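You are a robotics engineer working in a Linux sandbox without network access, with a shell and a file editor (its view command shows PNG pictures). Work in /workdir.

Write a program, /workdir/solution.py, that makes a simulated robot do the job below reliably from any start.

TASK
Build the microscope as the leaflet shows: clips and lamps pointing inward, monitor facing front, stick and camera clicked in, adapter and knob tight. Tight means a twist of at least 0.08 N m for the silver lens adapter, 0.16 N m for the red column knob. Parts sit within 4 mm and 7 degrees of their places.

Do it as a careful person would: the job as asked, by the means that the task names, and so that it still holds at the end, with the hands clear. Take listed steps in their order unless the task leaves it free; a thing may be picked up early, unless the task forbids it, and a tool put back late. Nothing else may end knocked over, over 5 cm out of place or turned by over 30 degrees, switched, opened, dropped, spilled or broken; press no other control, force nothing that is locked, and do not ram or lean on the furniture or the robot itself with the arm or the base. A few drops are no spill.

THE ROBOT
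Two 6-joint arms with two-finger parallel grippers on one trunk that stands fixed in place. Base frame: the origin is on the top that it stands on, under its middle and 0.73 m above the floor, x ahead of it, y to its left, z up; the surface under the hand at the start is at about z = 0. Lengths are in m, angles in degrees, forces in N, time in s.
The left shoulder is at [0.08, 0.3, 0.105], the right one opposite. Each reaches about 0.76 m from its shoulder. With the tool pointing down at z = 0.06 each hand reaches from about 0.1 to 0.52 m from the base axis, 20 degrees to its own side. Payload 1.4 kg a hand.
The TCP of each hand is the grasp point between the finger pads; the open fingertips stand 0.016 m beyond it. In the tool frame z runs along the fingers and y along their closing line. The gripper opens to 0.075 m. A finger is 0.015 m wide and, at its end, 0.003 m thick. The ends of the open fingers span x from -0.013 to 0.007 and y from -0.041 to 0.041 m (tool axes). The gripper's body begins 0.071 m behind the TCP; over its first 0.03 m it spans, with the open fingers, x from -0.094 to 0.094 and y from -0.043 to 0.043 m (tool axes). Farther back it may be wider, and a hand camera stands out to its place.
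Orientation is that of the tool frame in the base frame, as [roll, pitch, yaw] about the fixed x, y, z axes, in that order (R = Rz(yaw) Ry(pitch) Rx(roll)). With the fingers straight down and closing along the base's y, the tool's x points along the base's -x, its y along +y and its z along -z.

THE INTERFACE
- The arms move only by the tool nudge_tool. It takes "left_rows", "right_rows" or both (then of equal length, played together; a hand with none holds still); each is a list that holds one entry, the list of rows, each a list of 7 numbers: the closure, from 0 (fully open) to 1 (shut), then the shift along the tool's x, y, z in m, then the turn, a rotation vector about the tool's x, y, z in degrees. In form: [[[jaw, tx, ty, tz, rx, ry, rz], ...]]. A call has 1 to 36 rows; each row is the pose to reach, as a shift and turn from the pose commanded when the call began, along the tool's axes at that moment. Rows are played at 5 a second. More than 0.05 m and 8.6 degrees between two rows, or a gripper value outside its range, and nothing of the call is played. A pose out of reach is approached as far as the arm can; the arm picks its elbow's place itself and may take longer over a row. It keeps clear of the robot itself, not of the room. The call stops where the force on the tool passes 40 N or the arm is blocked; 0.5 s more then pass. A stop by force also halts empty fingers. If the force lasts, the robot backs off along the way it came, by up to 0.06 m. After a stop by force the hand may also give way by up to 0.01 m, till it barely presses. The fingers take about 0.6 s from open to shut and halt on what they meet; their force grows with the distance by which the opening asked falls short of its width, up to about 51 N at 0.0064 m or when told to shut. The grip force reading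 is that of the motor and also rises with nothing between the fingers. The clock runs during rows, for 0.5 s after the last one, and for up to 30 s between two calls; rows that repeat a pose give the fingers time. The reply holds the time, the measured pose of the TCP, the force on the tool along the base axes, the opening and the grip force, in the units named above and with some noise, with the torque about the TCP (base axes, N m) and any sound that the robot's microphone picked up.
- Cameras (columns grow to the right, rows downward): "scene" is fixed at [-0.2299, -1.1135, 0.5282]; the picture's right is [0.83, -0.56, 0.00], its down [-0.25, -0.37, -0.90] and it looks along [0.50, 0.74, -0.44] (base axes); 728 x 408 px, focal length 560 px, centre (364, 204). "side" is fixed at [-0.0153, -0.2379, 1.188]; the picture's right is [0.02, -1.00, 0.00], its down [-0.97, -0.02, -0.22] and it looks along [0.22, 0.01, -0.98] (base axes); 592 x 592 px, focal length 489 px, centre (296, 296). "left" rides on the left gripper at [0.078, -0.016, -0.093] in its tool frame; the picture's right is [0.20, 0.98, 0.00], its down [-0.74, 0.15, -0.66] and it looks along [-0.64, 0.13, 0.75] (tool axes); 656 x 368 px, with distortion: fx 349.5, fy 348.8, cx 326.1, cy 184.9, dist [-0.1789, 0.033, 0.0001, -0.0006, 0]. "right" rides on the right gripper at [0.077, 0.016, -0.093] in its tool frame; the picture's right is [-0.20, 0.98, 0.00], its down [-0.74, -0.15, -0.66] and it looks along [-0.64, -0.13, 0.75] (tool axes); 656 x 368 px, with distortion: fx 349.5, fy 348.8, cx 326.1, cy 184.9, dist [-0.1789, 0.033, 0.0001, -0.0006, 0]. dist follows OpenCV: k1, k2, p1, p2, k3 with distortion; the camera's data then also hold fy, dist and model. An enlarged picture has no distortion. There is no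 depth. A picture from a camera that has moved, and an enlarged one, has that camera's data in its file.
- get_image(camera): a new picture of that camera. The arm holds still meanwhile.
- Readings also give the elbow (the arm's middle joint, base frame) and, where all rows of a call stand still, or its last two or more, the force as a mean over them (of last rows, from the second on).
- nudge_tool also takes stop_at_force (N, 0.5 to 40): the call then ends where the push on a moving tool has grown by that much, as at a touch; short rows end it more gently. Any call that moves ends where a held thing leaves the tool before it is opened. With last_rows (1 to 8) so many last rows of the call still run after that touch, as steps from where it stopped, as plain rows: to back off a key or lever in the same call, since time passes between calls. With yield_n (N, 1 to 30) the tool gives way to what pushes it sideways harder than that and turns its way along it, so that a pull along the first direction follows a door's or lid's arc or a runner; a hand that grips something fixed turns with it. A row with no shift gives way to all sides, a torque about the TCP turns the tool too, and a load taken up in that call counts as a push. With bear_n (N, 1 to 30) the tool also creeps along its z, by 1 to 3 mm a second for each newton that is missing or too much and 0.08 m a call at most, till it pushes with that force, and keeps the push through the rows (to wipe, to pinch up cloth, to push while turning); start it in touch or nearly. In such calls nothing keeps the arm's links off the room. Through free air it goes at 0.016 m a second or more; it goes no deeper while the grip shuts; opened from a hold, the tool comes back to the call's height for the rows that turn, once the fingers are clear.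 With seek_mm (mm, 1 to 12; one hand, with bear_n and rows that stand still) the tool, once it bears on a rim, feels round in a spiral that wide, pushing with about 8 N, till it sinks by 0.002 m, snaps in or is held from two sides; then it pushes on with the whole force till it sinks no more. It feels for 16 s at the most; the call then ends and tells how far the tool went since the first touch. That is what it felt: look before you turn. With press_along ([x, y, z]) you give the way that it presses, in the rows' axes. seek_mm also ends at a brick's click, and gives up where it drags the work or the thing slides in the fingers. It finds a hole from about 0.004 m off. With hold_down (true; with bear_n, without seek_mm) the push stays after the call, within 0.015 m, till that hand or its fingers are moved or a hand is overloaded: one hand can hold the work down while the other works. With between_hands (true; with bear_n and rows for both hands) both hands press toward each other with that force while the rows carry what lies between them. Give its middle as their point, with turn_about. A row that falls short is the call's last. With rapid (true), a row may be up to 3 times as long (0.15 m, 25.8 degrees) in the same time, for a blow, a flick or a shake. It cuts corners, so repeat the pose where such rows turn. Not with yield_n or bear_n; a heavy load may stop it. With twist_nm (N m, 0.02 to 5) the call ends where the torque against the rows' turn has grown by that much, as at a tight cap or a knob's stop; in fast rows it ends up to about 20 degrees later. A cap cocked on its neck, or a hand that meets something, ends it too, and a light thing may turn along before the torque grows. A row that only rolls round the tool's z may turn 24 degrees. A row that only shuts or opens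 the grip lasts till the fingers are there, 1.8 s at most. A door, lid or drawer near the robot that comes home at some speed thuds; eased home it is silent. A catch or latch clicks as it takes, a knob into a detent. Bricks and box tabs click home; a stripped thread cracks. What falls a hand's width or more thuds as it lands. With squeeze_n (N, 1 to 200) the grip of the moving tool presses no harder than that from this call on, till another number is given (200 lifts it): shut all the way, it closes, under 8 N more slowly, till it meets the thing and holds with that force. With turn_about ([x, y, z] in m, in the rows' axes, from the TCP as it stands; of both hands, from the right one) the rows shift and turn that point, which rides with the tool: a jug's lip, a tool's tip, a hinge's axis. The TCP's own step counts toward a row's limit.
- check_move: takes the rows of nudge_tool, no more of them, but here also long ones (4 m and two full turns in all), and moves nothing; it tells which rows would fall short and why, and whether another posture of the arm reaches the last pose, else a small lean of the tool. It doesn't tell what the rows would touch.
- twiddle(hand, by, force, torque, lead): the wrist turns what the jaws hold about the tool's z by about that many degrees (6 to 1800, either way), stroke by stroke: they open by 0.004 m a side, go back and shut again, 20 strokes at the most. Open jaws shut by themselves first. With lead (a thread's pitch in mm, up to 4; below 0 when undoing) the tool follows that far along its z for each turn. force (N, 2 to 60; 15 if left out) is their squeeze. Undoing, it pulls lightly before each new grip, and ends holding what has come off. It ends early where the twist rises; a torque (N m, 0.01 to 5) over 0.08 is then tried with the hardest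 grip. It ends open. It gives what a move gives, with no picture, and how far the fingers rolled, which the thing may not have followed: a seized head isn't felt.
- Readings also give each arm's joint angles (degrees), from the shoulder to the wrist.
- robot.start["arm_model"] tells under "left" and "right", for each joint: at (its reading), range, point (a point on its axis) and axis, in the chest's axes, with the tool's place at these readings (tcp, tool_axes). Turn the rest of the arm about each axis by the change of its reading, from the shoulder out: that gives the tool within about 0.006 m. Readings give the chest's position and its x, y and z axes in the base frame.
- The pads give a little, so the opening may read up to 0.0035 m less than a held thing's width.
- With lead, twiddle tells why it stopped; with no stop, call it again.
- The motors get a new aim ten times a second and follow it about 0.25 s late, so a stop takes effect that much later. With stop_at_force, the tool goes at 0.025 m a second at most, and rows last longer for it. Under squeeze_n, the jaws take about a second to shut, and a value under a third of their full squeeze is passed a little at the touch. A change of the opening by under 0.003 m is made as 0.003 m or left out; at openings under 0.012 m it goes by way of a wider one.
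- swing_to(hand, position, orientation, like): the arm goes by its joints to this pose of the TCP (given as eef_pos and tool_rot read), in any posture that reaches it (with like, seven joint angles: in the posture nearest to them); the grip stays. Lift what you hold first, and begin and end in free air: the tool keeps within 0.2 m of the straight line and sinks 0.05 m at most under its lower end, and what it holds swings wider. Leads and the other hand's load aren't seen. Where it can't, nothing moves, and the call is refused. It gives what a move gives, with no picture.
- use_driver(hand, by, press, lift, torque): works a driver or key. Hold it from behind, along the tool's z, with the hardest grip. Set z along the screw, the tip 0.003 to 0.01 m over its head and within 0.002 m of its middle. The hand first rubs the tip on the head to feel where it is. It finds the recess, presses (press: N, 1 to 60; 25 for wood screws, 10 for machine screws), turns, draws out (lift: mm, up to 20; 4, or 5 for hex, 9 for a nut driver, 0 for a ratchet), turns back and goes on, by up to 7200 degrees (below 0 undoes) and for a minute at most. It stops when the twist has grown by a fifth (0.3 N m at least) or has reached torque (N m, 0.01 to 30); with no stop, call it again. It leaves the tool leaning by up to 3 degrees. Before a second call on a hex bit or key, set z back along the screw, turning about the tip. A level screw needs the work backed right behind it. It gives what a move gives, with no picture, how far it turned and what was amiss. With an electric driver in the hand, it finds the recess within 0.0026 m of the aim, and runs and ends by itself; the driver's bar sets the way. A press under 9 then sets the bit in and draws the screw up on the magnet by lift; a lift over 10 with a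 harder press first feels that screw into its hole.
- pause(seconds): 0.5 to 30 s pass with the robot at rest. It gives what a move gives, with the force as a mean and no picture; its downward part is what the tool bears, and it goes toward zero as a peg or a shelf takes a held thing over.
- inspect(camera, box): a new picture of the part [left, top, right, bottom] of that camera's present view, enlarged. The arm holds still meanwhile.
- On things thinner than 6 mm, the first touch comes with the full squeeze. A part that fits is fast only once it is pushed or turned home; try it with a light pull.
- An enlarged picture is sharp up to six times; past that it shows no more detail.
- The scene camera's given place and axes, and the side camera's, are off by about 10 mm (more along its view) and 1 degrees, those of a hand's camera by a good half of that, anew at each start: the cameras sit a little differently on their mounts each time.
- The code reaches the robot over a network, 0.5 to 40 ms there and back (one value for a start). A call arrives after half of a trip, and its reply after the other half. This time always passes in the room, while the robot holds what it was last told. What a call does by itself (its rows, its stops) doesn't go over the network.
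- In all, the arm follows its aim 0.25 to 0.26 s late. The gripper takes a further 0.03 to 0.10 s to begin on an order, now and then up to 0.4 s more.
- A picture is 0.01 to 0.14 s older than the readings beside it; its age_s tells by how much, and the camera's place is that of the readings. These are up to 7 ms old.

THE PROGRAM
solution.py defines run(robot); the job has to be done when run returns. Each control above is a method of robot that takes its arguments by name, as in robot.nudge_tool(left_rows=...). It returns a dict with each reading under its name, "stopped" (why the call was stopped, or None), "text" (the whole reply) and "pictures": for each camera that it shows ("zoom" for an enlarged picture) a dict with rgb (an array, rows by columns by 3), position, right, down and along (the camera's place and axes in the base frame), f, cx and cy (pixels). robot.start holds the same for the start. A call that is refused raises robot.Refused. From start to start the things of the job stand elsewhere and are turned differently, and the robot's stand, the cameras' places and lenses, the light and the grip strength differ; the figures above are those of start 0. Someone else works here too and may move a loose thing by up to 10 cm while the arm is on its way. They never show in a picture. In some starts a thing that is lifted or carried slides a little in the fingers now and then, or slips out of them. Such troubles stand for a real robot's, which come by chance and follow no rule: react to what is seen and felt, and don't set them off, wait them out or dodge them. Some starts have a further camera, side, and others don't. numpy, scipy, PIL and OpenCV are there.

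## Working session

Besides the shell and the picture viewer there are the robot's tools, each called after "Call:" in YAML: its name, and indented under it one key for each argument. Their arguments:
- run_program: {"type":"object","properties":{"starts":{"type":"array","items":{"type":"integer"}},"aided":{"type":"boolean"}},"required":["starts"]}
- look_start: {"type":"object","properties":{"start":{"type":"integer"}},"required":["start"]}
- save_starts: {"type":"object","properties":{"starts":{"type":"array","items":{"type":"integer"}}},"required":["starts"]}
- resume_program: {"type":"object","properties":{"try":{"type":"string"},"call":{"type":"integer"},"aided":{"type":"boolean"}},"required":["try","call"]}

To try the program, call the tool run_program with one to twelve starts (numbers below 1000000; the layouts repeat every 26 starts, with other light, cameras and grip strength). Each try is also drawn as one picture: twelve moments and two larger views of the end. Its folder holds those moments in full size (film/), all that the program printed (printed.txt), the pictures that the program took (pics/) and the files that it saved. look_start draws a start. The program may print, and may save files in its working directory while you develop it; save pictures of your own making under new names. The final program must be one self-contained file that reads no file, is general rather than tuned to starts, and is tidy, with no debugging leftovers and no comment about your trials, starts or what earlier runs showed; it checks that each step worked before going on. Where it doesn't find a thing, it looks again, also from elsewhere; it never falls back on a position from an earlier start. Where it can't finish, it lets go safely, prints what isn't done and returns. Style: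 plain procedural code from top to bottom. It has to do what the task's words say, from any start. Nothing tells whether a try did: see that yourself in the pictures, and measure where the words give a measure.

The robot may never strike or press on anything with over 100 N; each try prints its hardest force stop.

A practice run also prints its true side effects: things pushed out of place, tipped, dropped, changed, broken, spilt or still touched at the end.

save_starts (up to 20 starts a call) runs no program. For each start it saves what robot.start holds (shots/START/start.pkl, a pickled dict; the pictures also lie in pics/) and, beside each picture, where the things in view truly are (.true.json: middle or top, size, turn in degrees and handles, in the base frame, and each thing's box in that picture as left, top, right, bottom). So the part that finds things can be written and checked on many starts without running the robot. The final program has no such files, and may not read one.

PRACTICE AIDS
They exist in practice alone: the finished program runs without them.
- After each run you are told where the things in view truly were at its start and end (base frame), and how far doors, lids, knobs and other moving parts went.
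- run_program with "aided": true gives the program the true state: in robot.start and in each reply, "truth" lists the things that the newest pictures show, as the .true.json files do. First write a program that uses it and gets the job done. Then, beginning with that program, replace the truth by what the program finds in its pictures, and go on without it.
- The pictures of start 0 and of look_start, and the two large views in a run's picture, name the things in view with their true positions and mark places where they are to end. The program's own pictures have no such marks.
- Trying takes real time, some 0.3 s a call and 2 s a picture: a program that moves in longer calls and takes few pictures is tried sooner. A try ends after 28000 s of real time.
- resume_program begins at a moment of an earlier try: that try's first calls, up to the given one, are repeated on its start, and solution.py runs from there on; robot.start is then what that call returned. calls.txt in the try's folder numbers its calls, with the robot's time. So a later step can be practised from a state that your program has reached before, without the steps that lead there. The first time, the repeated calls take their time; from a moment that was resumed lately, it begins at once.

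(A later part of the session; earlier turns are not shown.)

Call:
run_program:
  starts: [52,53,31,49,51,54,62,46]
  aided: true

```text
start 52: the program ran to its end; ended at 543 s after 283 calls; force stops 0; side effects: ms stick is still touched; picture: runs/037_start52/film.png
truly, at the start (base frame, m): blue stage plate middle [0.241, -0.112, 0.005], turned -90.0 degrees; stage clip middle [0.267, -0.005, 0.007], turned -101.0 degrees; spot lamp middle [0.328, -0.021, 0.051], turned -1.0 degrees; stage clip middle [0.163, -0.121, 0.007], turned -60.0 degrees; spot lamp middle [0.327, -0.081, 0.051], turned -1.0 degrees; long column sleeve middle [0.4, -0.169, 0.039], turned -115.0 degrees; short column sleeve middle [0.404, -0.058, 0.023], turned -120.0 degrees; focus arm middle [0.263, -0.52, 0.014], turned -96.0 degrees; zoom lens middle [0.191, -0.606, 0.046], turned -68.0 degrees; grey monitor bracket middle [0.483, -0.525, 0.011], turned -105.0 degrees; small monitor middle [0.437, -0.751, 0.045], turned -110.0 degrees; red memory stick middle [0.315, -0.139, 0.031], turned -91.0 degrees; silver lens adapter middle [0.248, -0.691, 0.012], turned -97.0 degrees; blue camera middle [0.295, -0.603, 0.021], turned -63.0 degrees; red column knob middle [0.381, -0.621, 0.009], turned -113.0 degrees; white dock middle [0.36, 0.295, 0.026], turned -90.0 degrees
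truly, at the end (base frame, m): blue stage plate middle [0.24, -0.32, 0.025], turned 89.0 degrees; stage clip middle [0.241, -0.354, 0.037], turned 89.0 degrees; spot lamp middle [0.328, -0.022, 0.051], turned -2.0 degrees; stage clip middle [0.24, -0.286, 0.037], turned -91.0 degrees; spot lamp middle [0.326, -0.082, 0.051], turned -2.0 degrees; long column sleeve middle [0.4, -0.169, 0.039], turned -115.0 degrees; short column sleeve middle [0.404, -0.058, 0.023], turned -120.0 degrees; focus arm middle [0.263, -0.52, 0.014], turned -96.0 degrees; zoom lens middle [0.191, -0.606, 0.046], turned -68.0 degrees; grey monitor bracket middle [0.483, -0.525, 0.011], turned -105.0 degrees; small monitor middle [0.437, -0.751, 0.045], turned -110.0 degrees; red memory stick middle [0.204, -0.233, 0.168], turned -36.0 degrees; silver lens adapter middle [0.248, -0.691, 0.012], turned -97.0 degrees; blue camera middle [0.295, -0.603, 0.021], turned -63.0 degrees; red column knob middle [0.381, -0.621, 0.009], turned -113.0 degrees; microscope base middle [0.265, -0.32, 0.101], turned -90.0 degrees
base [ 265.14 -321.23    0.      0.      0.      0.11]
[231] >> Fitting the stick: no grasp leads the stick to its seat.
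   [238] BASE [-0.3  0.8  0.2  0.2 -0.1  0. ] 0.66
[238] >> Fitting the stick: no grasp leads the stick to its seat.
   [245] BASE [-0.1  0.4  0.3  0.2 -0.1 -0.1] 0.63
[245] >> Fitting the stick: there is no place to put the stick down.
   [252] BASE [-0.1  1.2 -0.2  0.  -0.   0.2] 0.65
[252] >> Fitting the stick: no grasp leads the stick to its seat.
   [259] BASE [-0.2  0.4  0.   0.2 -0.2 -0. ] 0.67
[259] >> Fitting the stick: no grasp leads the stick to its seat.
   [266] BASE [-0.  -0.2  1.  -0.1 -0.2  0.3] 0.66
[266] >> Fitting the stick: there is no place to put the stick down.
   [273] BASE [-0.1 -0.2  0.4 -0.  -0.1 -0. ] 0.67
[273] >> Fitting the stick: no grasp leads the stick to its seat.
   [280] BASE [ 0.1 -0.2 -0.   0.  -0.1 -0.1] 0.68
[280] >> Fitting the stick: no grasp leads the stick to its seat.
[281] >> Stopped: the stick could not be fitted. Not fitted: stick, lamp, lamp, long sleeve, focus arm, lens, adapter, camera, short sleeve, bracket, knob, monitor.
[282] >> The right arm stays where it is: there is no place to put the stick down.
real s 663 in calls 436 cpu 109 MB 437

start 53: the program ran to its end; ended at 1737 s after 983 calls; force stops 0; side effects: none; picture: runs/037_start53/film.png
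truly, at the start (base frame, m): blue stage plate middle [0.196, 0.399, 0.005], turned -76.0 degrees; stage clip middle [0.095, 0.445, 0.007], turned -80.0 degrees; spot lamp middle [0.301, 0.516, 0.051], turned 12.0 degrees; stage clip middle [0.144, 0.508, 0.007], turned -120.0 degrees; spot lamp middle [0.316, 0.458, 0.051], turned 14.0 degrees; long column sleeve middle [0.414, 0.306, 0.039], turned -112.0 degrees; short column sleeve middle [0.405, 0.449, 0.023], turned -61.0 degrees; focus arm middle [0.199, -0.021, 0.014], turned -91.0 degrees; zoom lens middle [0.189, -0.095, 0.046], turned -69.0 degrees; grey monitor bracket middle [0.375, -0.023, 0.011], turned -77.0 degrees; small monitor middle [0.498, -0.21, 0.045], turned -100.0 degrees; red memory stick middle [0.319, 0.4, 0.031], turned -76.0 degrees; silver lens adapter middle [0.292, -0.229, 0.012], turned -86.0 degrees; blue camera middle [0.282, -0.113, 0.021], turned -89.0 degrees; red column knob middle [0.206, -0.177, 0.009], turned -111.0 degrees; black divider middle [0.219, 0.652, 0.036], turned 0.0 degrees
truly, at the end (base frame, m): blue stage plate middle [0.241, 0.18, 0.025], turned 90.0 degrees; stage clip middle [0.241, 0.213, 0.037], turned -91.0 degrees; spot lamp middle [0.24, 0.111, 0.053], turned 90.0 degrees; stage clip middle [0.24, 0.147, 0.037], turned 93.0 degrees; spot lamp middle [0.241, 0.249, 0.053], turned -90.0 degrees; long column sleeve middle [0.334, 0.18, 0.059], turned -90.0 degrees; short column sleeve middle [0.334, 0.18, 0.149], turned 0.0 degrees; focus arm middle [0.285, 0.18, 0.111], turned -90.0 degrees; zoom lens middle [0.241, 0.181, 0.112], turned -66.0 degrees; grey monitor bracket middle [0.332, 0.115, 0.183], turned -91.0 degrees; small monitor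 middle [0.331, 0.086, 0.217], turned -92.0 degrees; red memory stick middle [0.318, 0.242, 0.033], turned 88.0 degrees; silver lens adapter middle [0.239, 0.18, 0.164], turned -124.0 degrees; blue camera middle [0.239, 0.18, 0.189], turned -79.0 degrees; red column knob middle [0.334, 0.18, 0.198], turned 17.0 degrees; black divider middle [0.219, 0.652, 0.036], turned 0.0 degrees
base [265.56 178.83   0.     0.     0.    -0.09]
[961] turned second clip
[978] turned second clip
[982] >> The microscope is built.
real s 3598 in calls 3295 cpu 186 MB 555

start 31: the program ran to its end; ended at 2547 s after 1403 calls; force stops 0; side effects: none; picture: runs/037_start31/film.png
truly, at the start (base frame, m): blue stage plate middle [0.239, -0.052, 0.005], turned -115.0 degrees; stage clip middle [0.315, -0.026, 0.007], turned -84.0 degrees; spot lamp middle [0.385, -0.008, 0.051], turned -1.0 degrees; stage clip middle [0.218, 0.074, 0.007], turned -63.0 degrees; spot lamp middle [0.384, -0.068, 0.051], turned -1.0 degrees; long column sleeve middle [0.431, -0.137, 0.039], turned -96.0 degrees; short column sleeve middle [0.438, 0.037, 0.023], turned -105.0 degrees; focus arm middle [0.243, -0.434, 0.014], turned -98.0 degrees; zoom lens middle [0.191, -0.536, 0.046], turned -70.0 degrees; grey monitor bracket middle [0.548, -0.409, 0.011], turned -92.0 degrees; small monitor middle [0.532, -0.579, 0.045], turned -56.0 degrees; red memory stick middle [0.373, -0.126, 0.031], turned -91.0 degrees; silver lens adapter middle [0.268, -0.636, 0.012], turned -79.0 degrees; blue camera middle [0.274, -0.517, 0.021], turned -85.0 degrees; red column knob middle [0.35, -0.529, 0.009], turned -106.0 degrees; white dock middle [0.41, 0.345, 0.026], turned -90.0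 degrees
truly, at the end (base frame, m): blue stage plate middle [0.289, -0.269, 0.025], turned -90.0 degrees; stage clip middle [0.288, -0.236, 0.037], turned -95.0 degrees; spot lamp middle [0.29, -0.338, 0.053], turned 91.0 degrees; stage clip middle [0.29, -0.303, 0.037], turned 92.0 degrees; spot lamp middle [0.289, -0.2, 0.053], turned -89.0 degrees; long column sleeve middle [0.383, -0.268, 0.059], turned -90.0 degrees; short column sleeve middle [0.382, -0.269, 0.149], turned -180.0 degrees; focus arm middle [0.333, -0.269, 0.111], turned -90.0 degrees; zoom lens middle [0.289, -0.269, 0.112], turned -40.0 degrees; grey monitor bracket middle [0.382, -0.333, 0.182], turned -90.0 degrees; small monitor middle [0.381, -0.362, 0.217], turned -90.0 degrees; red memory stick middle [0.366, -0.207, 0.033], turned -90.0 degrees; silver lens adapter middle [0.288, -0.269, 0.164], turned -120.0 degrees; blue camera middle [0.128, -0.266, 0.021], turned 11.0 degrees; red column knob middle [0.382, -0.269, 0.198], turned -106.0 degrees; white dock middle [0.41, 0.495, 0.026], turned -90.0 degrees
base [ 314.76 -270.21    0.      0.      0.      0.21]
[151] >> Fitting the clip: the first clip is not where it was.
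   [159] BASE [ 0.1 -0.5  0.5 -0.   0.1 -0. ] 0.64
[165] found again first clip [307. -68.  -1.  -0.   0. -84.] err=[-0.5 -0.6 -0.6] tilt=[ 0. -0.] yaw=-0.9
[1025] found again camera [ 146. -177.   21.  115.  -16.  113.] err=[-20.6   6.8  20.7] tilt=[ 53.5 -20.5] yaw=0.0
[1039] >> Fitting the camera: the hand does not get to its place.
   [1050] BASE [-0.4  1.2 -0.   0.   0.   0.3] 0.83
[1066] found again camera [ 146. -177.   21.   78.   54.   54.] err=[-20.8   6.7  21.1] tilt=[ 53.4 -20.7] yaw=0.0
[1100] >> Fitting the camera: no free way was found.
   [1110] BASE [-0.5  0.2  0.4  0.1  0.   0.2] 0.84
[1281] >> Fitting the camera: the camera does not go in.
   [1289] BASE [-0.2  0.5  0.2 -0.1  0.   0.3] 0.75
[1338] >> Fitting the camera: the camera is not seen in its seat.
   [1347] BASE [-0.8  0.9  0.4  0.  -0.   0.6] 0.79
[1355] found again camera [ 282. -275.  171.  -14.   -4.  118.] err=[ 5.4 -2.5  0.2] tilt=[-11.7   3. ] yaw=0.0
[1360] >> Fitting the camera: the camera is not where it was.
   [1368] BASE [-0.5  0.6  0.7  0.  -0.   0.2] 0.75
[1386] found again camera [ 133. -287.   23.  -61.  -75.  -60.] err=[  4.9 -20.8  22.6] tilt=[-11.3  56.2] yaw=0.0
[1386] >> Fitting the camera: no grasp leads the camera to its seat.
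   [1393] BASE [-0.7  1.   0.4  0.  -0.1  0.5] 0.8
[1393] >> Fitting the camera: no grasp leads the camera to its seat.
   [1400] BASE [-0.7  0.5  0.6  0.1 -0.   0.2] 0.79
[1400] >> Fitting the camera: no grasp leads the camera to its seat.
[1401] >> Stopped: the camera could not be fitted. Not fitted: camera.
real s 5586 in calls 5120 cpu 352 MB 553

start 49: the program ran to its end; ended at 1670 s after 960 calls; force stops 0; side effects: none; picture: runs/037_start49/film.png
truly, at the start (base frame, m): blue stage plate middle [0.126, -0.132, 0.005], turned -107.0 degrees; stage clip middle [0.245, -0.095, 0.007], turned -101.0 degrees; spot lamp middle [0.333, -0.027, 0.051], turned 4.0 degrees; stage clip middle [0.163, 0.001, 0.007], turned -61.0 degrees; spot lamp middle [0.337, -0.086, 0.051], turned 4.0 degrees; long column sleeve middle [0.398, -0.178, 0.039], turned -64.0 degrees; short column sleeve middle [0.396, -0.122, 0.023], turned -88.0 degrees; focus arm middle [0.248, -0.502, 0.014], turned -99.0 degrees; zoom lens middle [0.13, -0.484, 0.046], turned -64.0 degrees; grey monitor bracket middle [0.446, -0.499, 0.011], turned -82.0 degrees; small monitor middle [0.486, -0.677, 0.045], turned -117.0 degrees; red memory stick middle [0.33, -0.145, 0.031], turned -86.0 degrees; silver lens adapter middle [0.239, -0.718, 0.012], turned -97.0 degrees; blue camera middle [0.222, -0.586, 0.021], turned -63.0 degrees; red column knob middle [0.296, -0.67, 0.009], turned -92.0 degrees; white dock middle [0.36, 0.295, 0.026], turned -90.0 degrees
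truly, at the end (base frame, m): blue stage plate middle [0.243, -0.32, 0.025], turned 90.0 degrees; stage clip middle [0.243, -0.287, 0.037], turned -88.0 degrees; spot lamp middle [0.243, -0.389, 0.053], turned 90.0 degrees; stage clip middle [0.243, -0.354, 0.037], turned 91.0 degrees; spot lamp middle [0.243, -0.251, 0.053], turned -90.0 degrees; long column sleeve middle [0.337, -0.32, 0.059], turned 0.0 degrees; short column sleeve middle [0.336, -0.32, 0.149], turned -90.0 degrees; focus arm middle [0.287, -0.32, 0.111], turned -90.0 degrees; zoom lens middle [0.243, -0.32, 0.112], turned 33.0 degrees; grey monitor bracket middle [0.336, -0.385, 0.182], turned -90.0 degrees; small monitor middle [0.335, -0.414, 0.217], turned -90.0 degrees; red memory stick middle [0.32, -0.258, 0.033], turned 90.0 degrees; silver lens adapter middle [0.241, -0.32, 0.164], turned 142.0 degrees; blue camera middle [0.241, -0.32, 0.189], turned -34.0 degrees; red column knob middle [0.336, -0.32, 0.198], turned -107.0 degrees; white dock middle [0.36, 0.445, 0.026], turned -90.0 degrees
base [ 265.65 -320.51    0.      0.      0.      0.02]
[959] >> The microscope is built.
real s 3597 in calls 3293 cpu 184 MB 480

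start 51: the program ran to its end; ended at 1619 s after 976 calls; force stops 0; side effects: none; picture: runs/037_start51/film.png
truly, at the start (base frame, m): blue stage plate middle [0.18, -0.117, 0.005], turned -92.0 degrees; stage clip middle [0.242, -0.122, 0.007], turned -91.0 degrees; spot lamp middle [0.32, -0.034, 0.051], turned -9.0 degrees; stage clip middle [0.257, 0.04, 0.007], turned -62.0 degrees; spot lamp middle [0.31, -0.093, 0.051], turned -9.0 degrees; long column sleeve middle [0.379, -0.14, 0.039], turned -117.0 degrees; short column sleeve middle [0.386, -0.053, 0.023], turned -74.0 degrees; focus arm middle [0.225, -0.471, 0.014], turned -92.0 degrees; zoom lens middle [0.095, -0.532, 0.046], turned -109.0 degrees; grey monitor bracket middle [0.456, -0.558, 0.011], turned -78.0 degrees; small monitor middle [0.44, -0.748, 0.045], turned -79.0 degrees; red memory stick middle [0.29, -0.148, 0.031], turned -99.0 degrees; silver lens adapter middle [0.101, -0.666, 0.012], turned -60.0 degrees; blue camera middle [0.309, -0.582, 0.021], turned -60.0 degrees; red column knob middle [0.348, -0.717, 0.009], turned -116.0 degrees; white dock middle [0.36, 0.295, 0.026], turned -90.0 degrees
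truly, at the end (base frame, m): blue stage plate middle [0.24, -0.321, 0.025], turned 90.0 degrees; stage clip middle [0.24, -0.287, 0.037], turned -89.0 degrees; spot lamp middle [0.24, -0.389, 0.053], turned 90.0 degrees; stage clip middle [0.24, -0.354, 0.037], turned 89.0 degrees; spot lamp middle [0.24, -0.251, 0.053], turned -90.0 degrees; long column sleeve middle [0.333, -0.32, 0.059], turned -90.0 degrees; short column sleeve middle [0.333, -0.32, 0.149], turned 180.0 degrees; focus arm middle [0.284, -0.32, 0.111], turned -90.0 degrees; zoom lens middle [0.24, -0.32, 0.112], turned 157.0 degrees; grey monitor bracket middle [0.332, -0.385, 0.182], turned -91.0 degrees; small monitor middle [0.331, -0.414, 0.217], turned -91.0 degrees; red memory stick middle [0.317, -0.258, 0.033], turned -91.0 degrees; silver lens adapter middle [0.238, -0.321, 0.164], turned -155.0 degrees; blue camera middle [0.238, -0.321, 0.189], turned -13.0 degrees; red column knob middle [0.333, -0.32, 0.198], turned -74.0 degrees; white dock middle [0.36, 0.445, 0.026], turned -90.0 degrees
base [ 264.14 -320.95    0.      0.      0.     -0.02]
[975] >> The microscope is built.
real s 3409 in calls 3120 cpu 165 MB 496

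start 54: the program ran to its end; ended at 1931 s after 968 calls; force stops 0; side effects: none; picture: runs/037_start54/film.png
truly, at the start (base frame, m): blue stage plate middle [0.182, -0.127, 0.005], turned -90.0 degrees; stage clip middle [0.115, -0.055, 0.007], turned -82.0 degrees; spot lamp middle [0.294, -0.023, 0.051], turned -2.0 degrees; stage clip middle [0.202, -0.034, 0.007], turned -123.0 degrees; spot lamp middle [0.291, -0.083, 0.051], turned -2.0 degrees; long column sleeve middle [0.357, -0.131, 0.039], turned -86.0 degrees; short column sleeve middle [0.367, -0.076, 0.023], turned -105.0 degrees; focus arm middle [0.271, -0.511, 0.014], turned -95.0 degrees; zoom lens middle [0.112, -0.507, 0.046], turned -72.0 degrees; grey monitor bracket middle [0.4, -0.582, 0.011], turned -73.0 degrees; small monitor middle [0.5, -0.585, 0.045], turned -99.0 degrees; red memory stick middle [0.279, -0.14, 0.031], turned -92.0 degrees; silver lens adapter middle [0.093, -0.664, 0.012], turned -102.0 degrees; blue camera middle [0.211, -0.594, 0.021], turned -76.0 degrees; red column knob middle [0.282, -0.717, 0.009], turned -73.0 degrees; white dock middle [0.36, 0.295, 0.026], turned -90.0 degrees
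truly, at the end (base frame, m): blue stage plate middle [0.24, -0.32, 0.025], turned 90.0 degrees; stage clip middle [0.24, -0.354, 0.037], turned 88.0 degrees; spot lamp middle [0.241, -0.389, 0.053], turned 88.0 degrees; stage clip middle [0.241, -0.286, 0.037], turned -87.0 degrees; spot lamp middle [0.24, -0.251, 0.053], turned -90.0 degrees; long column sleeve middle [0.333, -0.32, 0.059], turned -90.0 degrees; short column sleeve middle [0.333, -0.32, 0.15], turned 180.0 degrees; focus arm middle [0.284, -0.32, 0.111], turned -90.0 degrees; zoom lens middle [0.24, -0.32, 0.112], turned -133.0 degrees; grey monitor bracket middle [0.331, -0.384, 0.183], turned -92.0 degrees; small monitor middle [0.434, -0.444, 0.007], turned 10.0 degrees; red memory stick middle [0.317, -0.258, 0.033], turned -92.0 degrees; silver lens adapter middle [0.238, -0.32, 0.164], turned -125.0 degrees; blue camera middle [0.237, -0.32, 0.189], turned 33.0 degrees; red column knob middle [0.333, -0.32, 0.198], turned -74.0 degrees; white dock middle [0.36, 0.445, 0.026], turned -90.0 degrees
base [ 265.24 -321.13    0.      0.      0.      0.13]
[903] >> Fitting the monitor: the monitor is not where it was.
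   [913] BASE [ 0.1 -0.   0.2 -0.   0.  -0. ] 0.71
[923] found again monitor [ 427. -406.    7.   76.  -62.   76.] err=[-7.1 37.7 39.9] tilt=[ 10.  -56.4] yaw=-48.0
[923] >> Fitting the monitor: no grasp leads the monitor to its seat.
   [930] BASE [-0.2  0.6  0.9  0.   0.1 -0.1] 0.77
[930] >> Fitting the monitor: no grasp leads the monitor to its seat.
   [937] BASE [ 0.4 -0.3  0.4 -0.1  0.  -0. ] 0.68
[937] >> Fitting the monitor: no grasp leads the monitor to its seat.
   [944] BASE [-0.1 -0.  -0.   0.   0.  -0.1] 0.78
[944] >> Fitting the monitor: no grasp leads the monitor to its seat.
   [951] BASE [0.4 1.1 0.8 0.1 0.1 0.1] 0.67
[951] >> Fitting the monitor: no grasp leads the monitor to its seat.
   [958] BASE [ 0.6  0.6  0.7 -0.  -0.   0.1] 0.75
[958] >> Fitting the monitor: no grasp leads the monitor to its seat.
   [965] BASE [ 0.   0.3  0.5 -0.  -0.   0.1] 0.73
[965] >> Fitting the monitor: no grasp leads the monitor to its seat.
[966] >> Stopped: the monitor could not be fitted. Not fitted: monitor.
real s 4054 in calls 3453 cpu 477 MB 561

start 62: the program ran to its end; ended at 2143 s after 1204 calls; force stops 1, the hardest at 40 N; side effects: none; picture: runs/037_start62/film.png
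truly, at the start (base frame, m): blue stage plate middle [0.125, 0.009, 0.005], turned -87.0 degrees; stage clip middle [0.121, 0.233, 0.007], turned -91.0 degrees; spot lamp middle [0.388, 0.253, 0.051], turned 1.0 degrees; stage clip middle [0.251, 0.167, 0.007], turned -58.0 degrees; spot lamp middle [0.389, 0.193, 0.051], turned 1.0 degrees; long column sleeve middle [0.478, 0.016, 0.039], turned -98.0 degrees; short column sleeve middle [0.443, 0.203, 0.023], turned -100.0 degrees; focus arm middle [0.333, -0.236, 0.014], turned -81.0 degrees; zoom lens middle [0.234, -0.32, 0.046], turned -104.0 degrees; grey monitor bracket middle [0.532, -0.266, 0.011], turned -125.0 degrees; small monitor middle [0.547, -0.421, 0.045], turned -75.0 degrees; red memory stick middle [0.379, 0.135, 0.031], turned -89.0 degrees; silver lens adapter middle [0.228, -0.439, 0.012], turned -77.0 degrees; blue camera middle [0.359, -0.314, 0.021], turned -89.0 degrees; red column knob middle [0.411, -0.34, 0.009], turned -90.0 degrees; black divider middle [0.397, 0.402, 0.036], turned 0.0 degrees
truly, at the end (base frame, m): blue stage plate middle [0.294, -0.036, 0.025], turned -103.0 degrees; stage clip middle [0.287, -0.068, 0.037], turned 80.0 degrees; spot lamp middle [0.279, -0.103, 0.053], turned 78.0 degrees; stage clip middle [0.301, -0.003, 0.037], turned -108.0 degrees; spot lamp middle [0.309, 0.031, 0.053], turned -103.0 degrees; long column sleeve middle [0.385, -0.056, 0.059], turned 167.0 degrees; short column sleeve middle [0.385, -0.057, 0.149], turned -103.0 degrees; focus arm middle [0.337, -0.046, 0.111], turned -103.0 degrees; zoom lens middle [0.294, -0.036, 0.112], turned -36.0 degrees; grey monitor bracket middle [0.369, -0.119, 0.182], turned -104.0 degrees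; small monitor middle [0.362, -0.148, 0.216], turned -104.0 degrees; red memory stick middle [0.383, 0.007, 0.033], turned -103.0 degrees; silver lens adapter middle [0.293, -0.036, 0.164], turned -23.0 degrees; blue camera middle [0.292, -0.036, 0.189], turned 17.0 degrees; red column knob middle [0.385, -0.057, 0.198], turned -101.0 degrees; red scrap tray middle [0.2, -0.73, 0.012], turned -90.0 degrees
base [315.63 -70.71   0.     0.     0.    -0.14]
[159] >> Fitting the plate: the plate is not where it was.
   [167] BASE [ 0.6 -0.6  0.2 -0.   0.2  0. ] 0.68
[173] found again plate [112.  77.   0.   0.   0. -88.] err=[0.7 0.8 0.4] tilt=[ 0.1 -0.3] yaw=-0.0
[264] >> Fitting the clip: the arm was stopped on its way.
   [271] BASE [  1.   28.6   0.1   0.    0.1 -12.8] 0.55
[311] turned second clip
[337] turned first clip
[358] turned first clip
[374] turned first clip
[393] turned first clip
[1202] >> The microscope is built.
real s 4517 in calls 4141 cpu 256 MB 621

start 46: the program ran to its end; ended at 1757 s after 1047 calls; force stops 0; side effects: none; picture: runs/037_start46/film.png
truly, at the start (base frame, m): blue stage plate middle [0.222, 0.127, 0.005], turned -63.0 degrees; stage clip middle [0.202, 0.25, 0.007], turned -125.0 degrees; spot lamp middle [0.342, 0.242, 0.051], turned 5.0 degrees; stage clip middle [0.396, 0.116, 0.007], turned -90.0 degrees; spot lamp middle [0.347, 0.183, 0.051], turned 5.0 degrees; long column sleeve middle [0.455, 0.085, 0.039], turned -73.0 degrees; short column sleeve middle [0.445, 0.152, 0.023], turned -62.0 degrees; focus arm middle [0.273, -0.249, 0.014], turned -109.0 degrees; zoom lens middle [0.197, -0.34, 0.046], turned -78.0 degrees; grey monitor bracket middle [0.406, -0.3, 0.011], turned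 -96.0 degrees; small monitor middle [0.574, -0.4, 0.045], turned -80.0 degrees; red memory stick middle [0.341, 0.124, 0.031], turned -85.0 degrees; silver lens adapter middle [0.257, -0.417, 0.012], turned -109.0 degrees; blue camera middle [0.262, -0.336, 0.021], turned -92.0 degrees; red column knob middle [0.377, -0.452, 0.009], turned -64.0 degrees; black divider middle [0.397, 0.402, 0.036], turned 0.0 degrees
truly, at the end (base frame, m): blue stage plate middle [0.292, -0.07, 0.025], turned -90.0 degrees; stage clip middle [0.291, -0.037, 0.037], turned -94.0 degrees; spot lamp middle [0.292, -0.139, 0.053], turned 90.0 degrees; stage clip middle [0.292, -0.104, 0.037], turned 90.0 degrees; spot lamp middle [0.292, -0.001, 0.053], turned -90.0 degrees; long column sleeve middle [0.385, -0.07, 0.059], turned 0.0 degrees; short column sleeve middle [0.385, -0.07, 0.149], turned 0.0 degrees; focus arm middle [0.335, -0.07, 0.111], turned -90.0 degrees; zoom lens middle [0.292, -0.071, 0.112], turned -130.0 degrees; grey monitor bracket middle [0.385, -0.135, 0.182], turned -90.0 degrees; small monitor middle [0.384, -0.164, 0.217], turned -90.0 degrees; red memory stick middle [0.369, -0.008, 0.033], turned -90.0 degrees; silver lens adapter middle [0.29, -0.071, 0.164], turned -99.0 degrees; blue camera middle [0.29, -0.071, 0.189], turned -123.0 degrees; red column knob middle [0.385, -0.07, 0.198], turned 100.0 degrees; white dock middle [0.41, 0.595, 0.026], turned -90.0 degrees
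base [315.24 -69.63   0.     0.     0.    -0.14]
[1045] >> The microscope is built.
real s 3867 in calls 3591 cpu 156 MB 460
```

```bash
cd /workdir; cat dev/show.sh; sh dev/show.sh 037_start52 212 232 | cut -c1-200 | grep -v "^File\|^~\|^def"; echo; sh dev/show.sh 037_start62 228 266 | cut -c1-200 | grep -v "^File\|^~\|^def"
```

```text
#!/bin/bash
awk -v a=$2 -v b=$3 'match($0,/\[[0-9]+\]/){n=substr($0,RSTART+1,RLENGTH-2)+0} n>=a&&n<=b' /workdir/runs/$1/log.txt | sed 's/^ *//' | tr -s ' ' | cut -c1-170
[212] r stick 0.60 d=[-1.1 1.8 0.2 0.1 0.1 -0.1] err=[ 0.4 -1.5 -0. ] tilt=[ 0.1 -0.3] yaw=-0.2
[214] r stick 0.54 d=[-0.3 0.4 0.2 -0. 0.1 -0. ] err=[ 0.1 -1.1 0.2] tilt=[ 0.1 -0.3] yaw=-0.2
[225] r stick 0.45 d=[-0.1 0.3 -0.1 0.2 0. -0. ] err=[-0.6 -0.8 -1.3] tilt=[ 0.2 -0.4] yaw=0.8
[225] r stick 0.45 d=[-0.1 0.3 -0.1 0.2 0. -0. ] err=[-0.6 -0.8 -1.2] tilt=[ 0.2 -0.4] yaw=0.8
[225] r stick 0.35 d=[ 0. -1.7 0.6 0.6 -0. -0. ] err=[-0.6 -2.8 -9.6] tilt=[ 0.2 -0.9] yaw=0.8
[225] r stick 0.34 d=[-0. -3.6 1.2 1.3 0. 0. ] err=[ -0.6 -4.7 -18. ] tilt=[ 0.2 -1.6] yaw=0.8
[225] r stick 0.77 d=[ 0. -18.4 -0.2 -15.4 -0. -0. ] err=[ -0.9 -19.5 -1.5] tilt=[ 0.5 15. ] yaw=0.8
[225] load True [-12.4 0. -4.5 -0. -15.4 0. ]
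[225] close_on r tool [ 314.59 -141.24 45.01] q [ 12. 2. 40. -47. -24. 105.] F [-0.7, -0.3, 0.3] M [0.0, -0.04, 0.02] open 16.9 t 423.6
[228] r holder 0.21 d=[-2. 0. -0.1 0. 0. -2.5] 
[228] r holder 0.44 d=[-0.7 0.1 0.2 0.2 0. -1.2] 
[231] r stick 0.66 d=[-0. -0.1 0. -0. -0. -0.1] err=[ -1.1 -19. -1.5] tilt=[ 1. 14.9] yaw=0.5
[231] r stick 0.70 d=[-0.1 0.3 0. 0.2 -0. -0. ] err=[-0.7 -0.3 -1.2] tilt=[ 0.7 -0.6] yaw=0.6
[231] r stick 0.74 d=[-0. 6.6 0. -0. -0. -0.1] err=[ -1.1 -12.6 -12.2] tilt=[ 1. 14.9] yaw=0.5
[231] r stick 0.70 d=[-0. 4.2 0. -0. -0. -0. ] err=[ -1.2 -14.9 -20.6] tilt=[ 1. 14.9] yaw=0.6
[231] r stick 0.74 d=[-0. 6.6 0.1 -0. -0. -0.1] err=[ -1.1 -12.6 -12.2] tilt=[ 1. 14.9] yaw=0.6
[231] load True [-11. -0. 7.9 -0. -15.4 0.1]
[231] PLAN stick inf r-39
[231] >> Fitting the stick: no grasp leads the stick to its seat.
return install(job, step)
arm = fetch(job, step)
carry_out(plan)
raise Trouble(f"no grasp leads the {plan.name} to its seat")

[231] - l tool [172.54 616.59 323.79] q [ 70. -22. 7. -48. -0. 1.] F [0.7, 0.2, 0.0] M [-0.03, 0.01, 0.04] open 0.0 t 431.6
[231] stick r tool [ 312.68 -140.73 68.01] q [ 12. -0. 36. -41. -24. 105.] F [-2.5, -1.3, -2.7] M [0.07, -0.06, 0.01] open 16.9 t 431.6
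[231] saved trouble231
stick [ 314. -139. 56.] yaw -92.0 tilt 0

[228] wiped [-1.2 -1.1 2.5 0.3 0.7 -1.1] [4.8, -6.0, 1.3] q [-56. 41. -23. -17. 1. 35.]
[229] engage True [ -2.5 -1.8 -10. 0.1 0.9 -1.6]
[230] to -1.5 [-2.1 -1.6 0.2 0.1 0.8 -1.6] [2.7, -3.1, 4.4]
[231] slide_home True [-2.7 -1.8 -0.1 0.2 0.8 -1.7]
[235] l base 0.72 d=[-1. 1.3 -0.6 0.2 0.1 0.1] 
[236] l second clip 0.69 d=[ 0.5 0. 0.4 -0.2 0.1 -1.4] err=[ 0.5 0.6 -0.1] tilt=[ 0.3 -0.3] yaw=-0.4
[236] l second clip 0.71 d=[ 0.4 0.1 0.4 0. 0.1 -1.5] err=[ 0.6 0.7 -0. ] tilt=[ 0.1 -0.3] yaw=-0.6
[236] on parent second clip [ 0.5 0. 0.4 -0.2 0.1 -1.4]
[236] GAP second clip 0.21 err=[ 1.5 -0. -0. ] tilt=[0. 0.] yaw=0.9
===== clip 514.6 547
[236] saved before2
[236] PLAN first clip 0.58 r-36
[242] r first clip 0.65 d=[ 1.1 -2.5 -1.1 -0.2 -0. 0.2] err=[-0.5 -0.5 -0.9] tilt=[0.2 0.1] yaw=-0.4
[244] r first clip 0.65 d=[ 0.1 -0.5 -0. -0.1 -0. 0.1] err=[-1. -0.6 -1. ] tilt=[0.3 0.1] yaw=-0.4
[255] r first clip 0.56 d=[ 0.8 1. 0.6 0.1 -0.1 0. ] err=[ 0.2 -0.1 -0.7] tilt=[0.3 0.7] yaw=1.6
[255] tongue None
[256] r first clip 0.48 d=[ 0.7 1.2 1.4 0.7 -0.4 0. ] err=[ 0.4 -1. -0. ] tilt=[-0.3 1.1] yaw=1.6
[256] r first clip 0.48 d=[ 0.7 1.2 1.4 0.7 -0.4 0. ] err=[ 0.4 -1. -0. ] tilt=[-0.3 1.1] yaw=1.6
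[256] r first clip 0.15 d=[ 0.9 1.6 0.2 0.8 -0.4 -0. ] err=[ 0.8 -1.4 -10.2] tilt=[-0.3 1.1] yaw=1.6
[256] r first clip 0.07 d=[ 0.9 1.6 -0.1 0. -0. -0. ] err=[ 0.7 -1.4 -19.5] tilt=[0.4 0.6] yaw=1.6
[256] r first clip 0.50 d=[ 1. 1.6 1.3 2.5 -1.4 0. ] err=[ 0.8 -1.3 -0.1] tilt=[-2. 2.1] yaw=1.6
[256] load True [-0.2 -0. -1.8 0. -0.8 0. ]
[256] close_on r tool [122.14 240.99 18.44] q [ 69. 60. -37. -29. -36. 103.] F [-2.1, -2.4, -0.4] M [0.06, -0.01, 0.02] open 13.1 t 547.0
[257] right hand out of reach, approached as far as the arm can: row 4 (row 4: the arm would meet the robot's body; short by 0.007 m and 0.0 degrees)
[258] r first clip 0.63 d=[-0.3 -0.6 0.6 -0.9 0.5 -0. ] err=[ 0.8 -0. 0.1] tilt=[1.1 1.8] yaw=1.6
[258] r first clip 0.64 d=[ 0.4 0.5 1.8 -0.3 0.2 -0. ] err=[ 0.8 -0. -0. ] tilt=[1.3 1.7] yaw=1.6
[258] r first clip 0.16 d=[ 0. 0.1 -0. 0.3 -0.2 0. ] err=[ 1.3 -0.7 -9.5] tilt=[-0.1 2.5] yaw=1.6
[258] r first clip 0.08 d=[-0. -0. 0. 0.2 -0.1 0. ] err=[ 1.1 -0.9 -18.5] tilt=[0.1 2.4] yaw=1.6
[258] r first clip 0.64 d=[-0.4 -0.7 0.7 -1. 0.6 -0. ] err=[0.8 0. 0.2] tilt=[1.2 1.7] yaw=1.6
[258] load True [ 0.6 -0. -2. -0. 0.2 -0. ]
[258] saved held2
[258] seat [-25. -45. 30. 0. 0. 90.]
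[258] hover 30
[259] right hand out of reach, approached as far as the arm can: row 1 (row 1: the arm would meet the robot's body; short by 0.011 m and 7.0 degrees)
[260] r first clip 0.65 d=[ 0. -0. 0.1 -0.1 0.1 -0. ] err=[ 0.8 -0.9 0.4] tilt=[1.2 1.7] yaw=1.6
[260] r first clip 0.65 d=[ 0.4 0.5 1.9 -0.4 0.2 -0. ] err=[ 0.8 -0.9 0.2] tilt=[1.2 1.6] yaw=1.6
[260] r first clip 0.14 d=[ 0.2 0.3 0. 0.2 -0.1 -0. ] err=[ 1. -1.3 -8.7] tilt=[0.9 1.8] yaw=1.6
[260] r first clip 0.15 d=[ 0.1 0.1 0.3 0.2 -0.1 -0. ] err=[ 0.7 -1.5 -17.4] tilt=[1. 1.8] yaw=1.6
[260] r first clip 0.64 d=[ 0. -0. 0.1 -0.1 0.1 -0. ] err=[ 0.8 -0.9 0.4] tilt=[1.2 1.6] yaw=1.6
[260] load True [ 0.6 -0.1 -2.1 -0. 0.4 -0. ]
[261] r base 0.00 d=[-0. -0. 0. 0. 0. -0.] 
[263] the right forearm leant on something, up to 18 N
[264] stopped in row 5 (right hand): the force on the tool passed its limit at 40 N (the readings are from after the stop) stops so far: 1, the hardest at 40 N stopped in
[264] >> Fitting the clip: the arm was stopped on its way.
goal = line_up(arm, step, seat, attempt > 1)
glide(arm, over @ inv(arm.load.pose), within=1.2)
play_freely(arm, straight_line(arm, goal, step))
raise Trouble("the arm was stopped on its way")

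[264] - l tool [157.25 615.59 318.43] q [ 70. -22. 8. -48. 0. -0.] F [1.1, -0.3, -0.4] M [-0.02, -0.01, -0.01] open 30.8 t 568.8
[264] first clip r tool [ 152.82 -102.04 19.1 ] q [ 62. -1. 41. -42. -13. -42.] F [-1.7, -1.4, 3.1] M [-0.01, 0.03, 0.0] open 13.1 t 568.8
[264] saved trouble264
clip [157. -90. 13.] yaw 30.0 tilt 52 | clip [307. -1. 41.] yaw -64.0 tilt 9
[266] stops so far: 1, the hardest at 40 N
```

```bash
cd /workdir; sh dev/show.sh 037_start54 885 904 | cut -c1-200 | grep -v "^File\|^~\|^def"; echo; grep -n "pop\|snap\|click\|thud\|=====" runs/037_start31/log.txt | cut -c1-160 | head -50
```

```text
[888] twist 0.086 [-0. 0.3 -2.1 0.1 0.4 48.2] [1.0, -0.8, 3.6]
[889] twist 0.103 [-0.2 0.2 -2. 0.2 0.2 39.4] [4.4, -0.3, 6.5]
[890] twist 0.089 [-0.5 0.3 -2.3 0.1 0.4 31.7] [0.3, 0.3, 4.1]
[891] twist 0.104 [-0.5 0. -2.4 0.1 0.1 23.9] [1.9, -0.1, 5.4]
[892] twist 0.124 [-0.6 0.5 -2.4 0.1 0.2 15.8] [4.3, -2.1, 6.5]
[893] twist 0.094 [-0.6 0.4 -2.2 0.2 0.3 7.4] [1.6, -0.7, 5.0]
[894] twist 0.307 [-0.7 0.2 -2.3 0.2 0.5 0.3] [0.3, -1.4, 5.2]
[895] twist 1.028 [-0.7 0.2 -2.1 -0.8 0.6 -3.3] [-0.4, -3.4, 0.8]
[895] screw True [-0.7 0.2 -2.1 -0.8 0.6 -3.3]
[899] r base 0.58 d=[-0.1 0.3 -0.1 0. 0. 0. ] 
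[900] r knob 0.54 d=[0.5 0. 0. 0.2 0.3 0. ] err=[ 0.8 -0.3 -0.1] tilt=[0.2 0.2] yaw=0.0
[900] r knob 0.55 d=[0.6 0.2 0.1 0.2 0.3 0. ] err=[ 0.6 -0.3 -0. ] tilt=[0.3 0.3] yaw=0.0
[900] on parent knob [0.5 0. 0. 0.2 0.3 0. ]
[900] GAP knob 0.17 err=[ 0.8 -1. -0. ] tilt=[0. 0.] yaw=0.0
===== monitor 1594.0 3269
[900] saved before14
[900] PLAN monitor 0.27 r+36
[903] r monitor 0.25 d=[-7.3 -0.1 2.8 -0.1 0. 1.8] err=[ 2.9 -1.5 1.8] tilt=[-0.1 0. ] yaw=1.8
[903] >> Fitting the monitor: the monitor is not where it was.
carry_out(plan)
take(plan)
[903] - l tool [171.52 609.98 323.06] q [ 70. -23. 9. -49. -0. 0.] F [0.2, 0.1, 0.6] M [0.01, -0.04, 0.01] open 0.0 t 1604.7
[903] - r tool [ 473.64 -446.67 92.92] q [-21. 7. 23. -73. -2. -5.] F [-4.2, 1.6, 7.0] M [-0.12, 0.15, -0.02] open 29.7 t 1604.7
[903] saved trouble903
bracket [ 332. -385. 183.] yaw -91.0 tilt 1 | monitor [ 432. -438. 41.] yaw -15.0 tilt 8 | holder [ 500. -584. 9.] yaw -99.0 tilt 0

59:===== plate 272.4 335
102:===== clip 320.1 375
181:===== clip 393.4 440
236:===== stick 457.3 521
277:   [264]  heard: snap
279:   [264] click_in True
290:===== lamp 518.8 609
335:===== lamp 560.4 678
381:===== long sleeve 604.5 753
427:===== focus arm 663.9 852
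476:===== lens 723.6 953
520:===== adapter 768.5 1024
635:===== camera 1005.2 1657
673:   [616]  heard: snap
675:   [616] click_in True
680:===== short sleeve 1045.8 1766
724:===== bracket 1094.5 1901
793:===== knob 1203.4 2154
937:===== monitor 1561.6 3296
1019:   [989]  heard: pop, thud
1038:===== camera 1719.4 3718
1108:   [1096]  heard: snap
1110:   [1096] click_in True
1182:   [1144] click_in False
1203:   [1163] click_in False
1224:   [1182] click_in False
1247:   [1211] click_in False
1277:   [1245] click_in False
1309:   [1279] click_in False
1327:   [1283]  heard: pop
1378:   [1320]  heard: snap
1380:   [1320] click_in True
1381:   [1322]  heard: pop
1455:   [1381]  heard: thud
```

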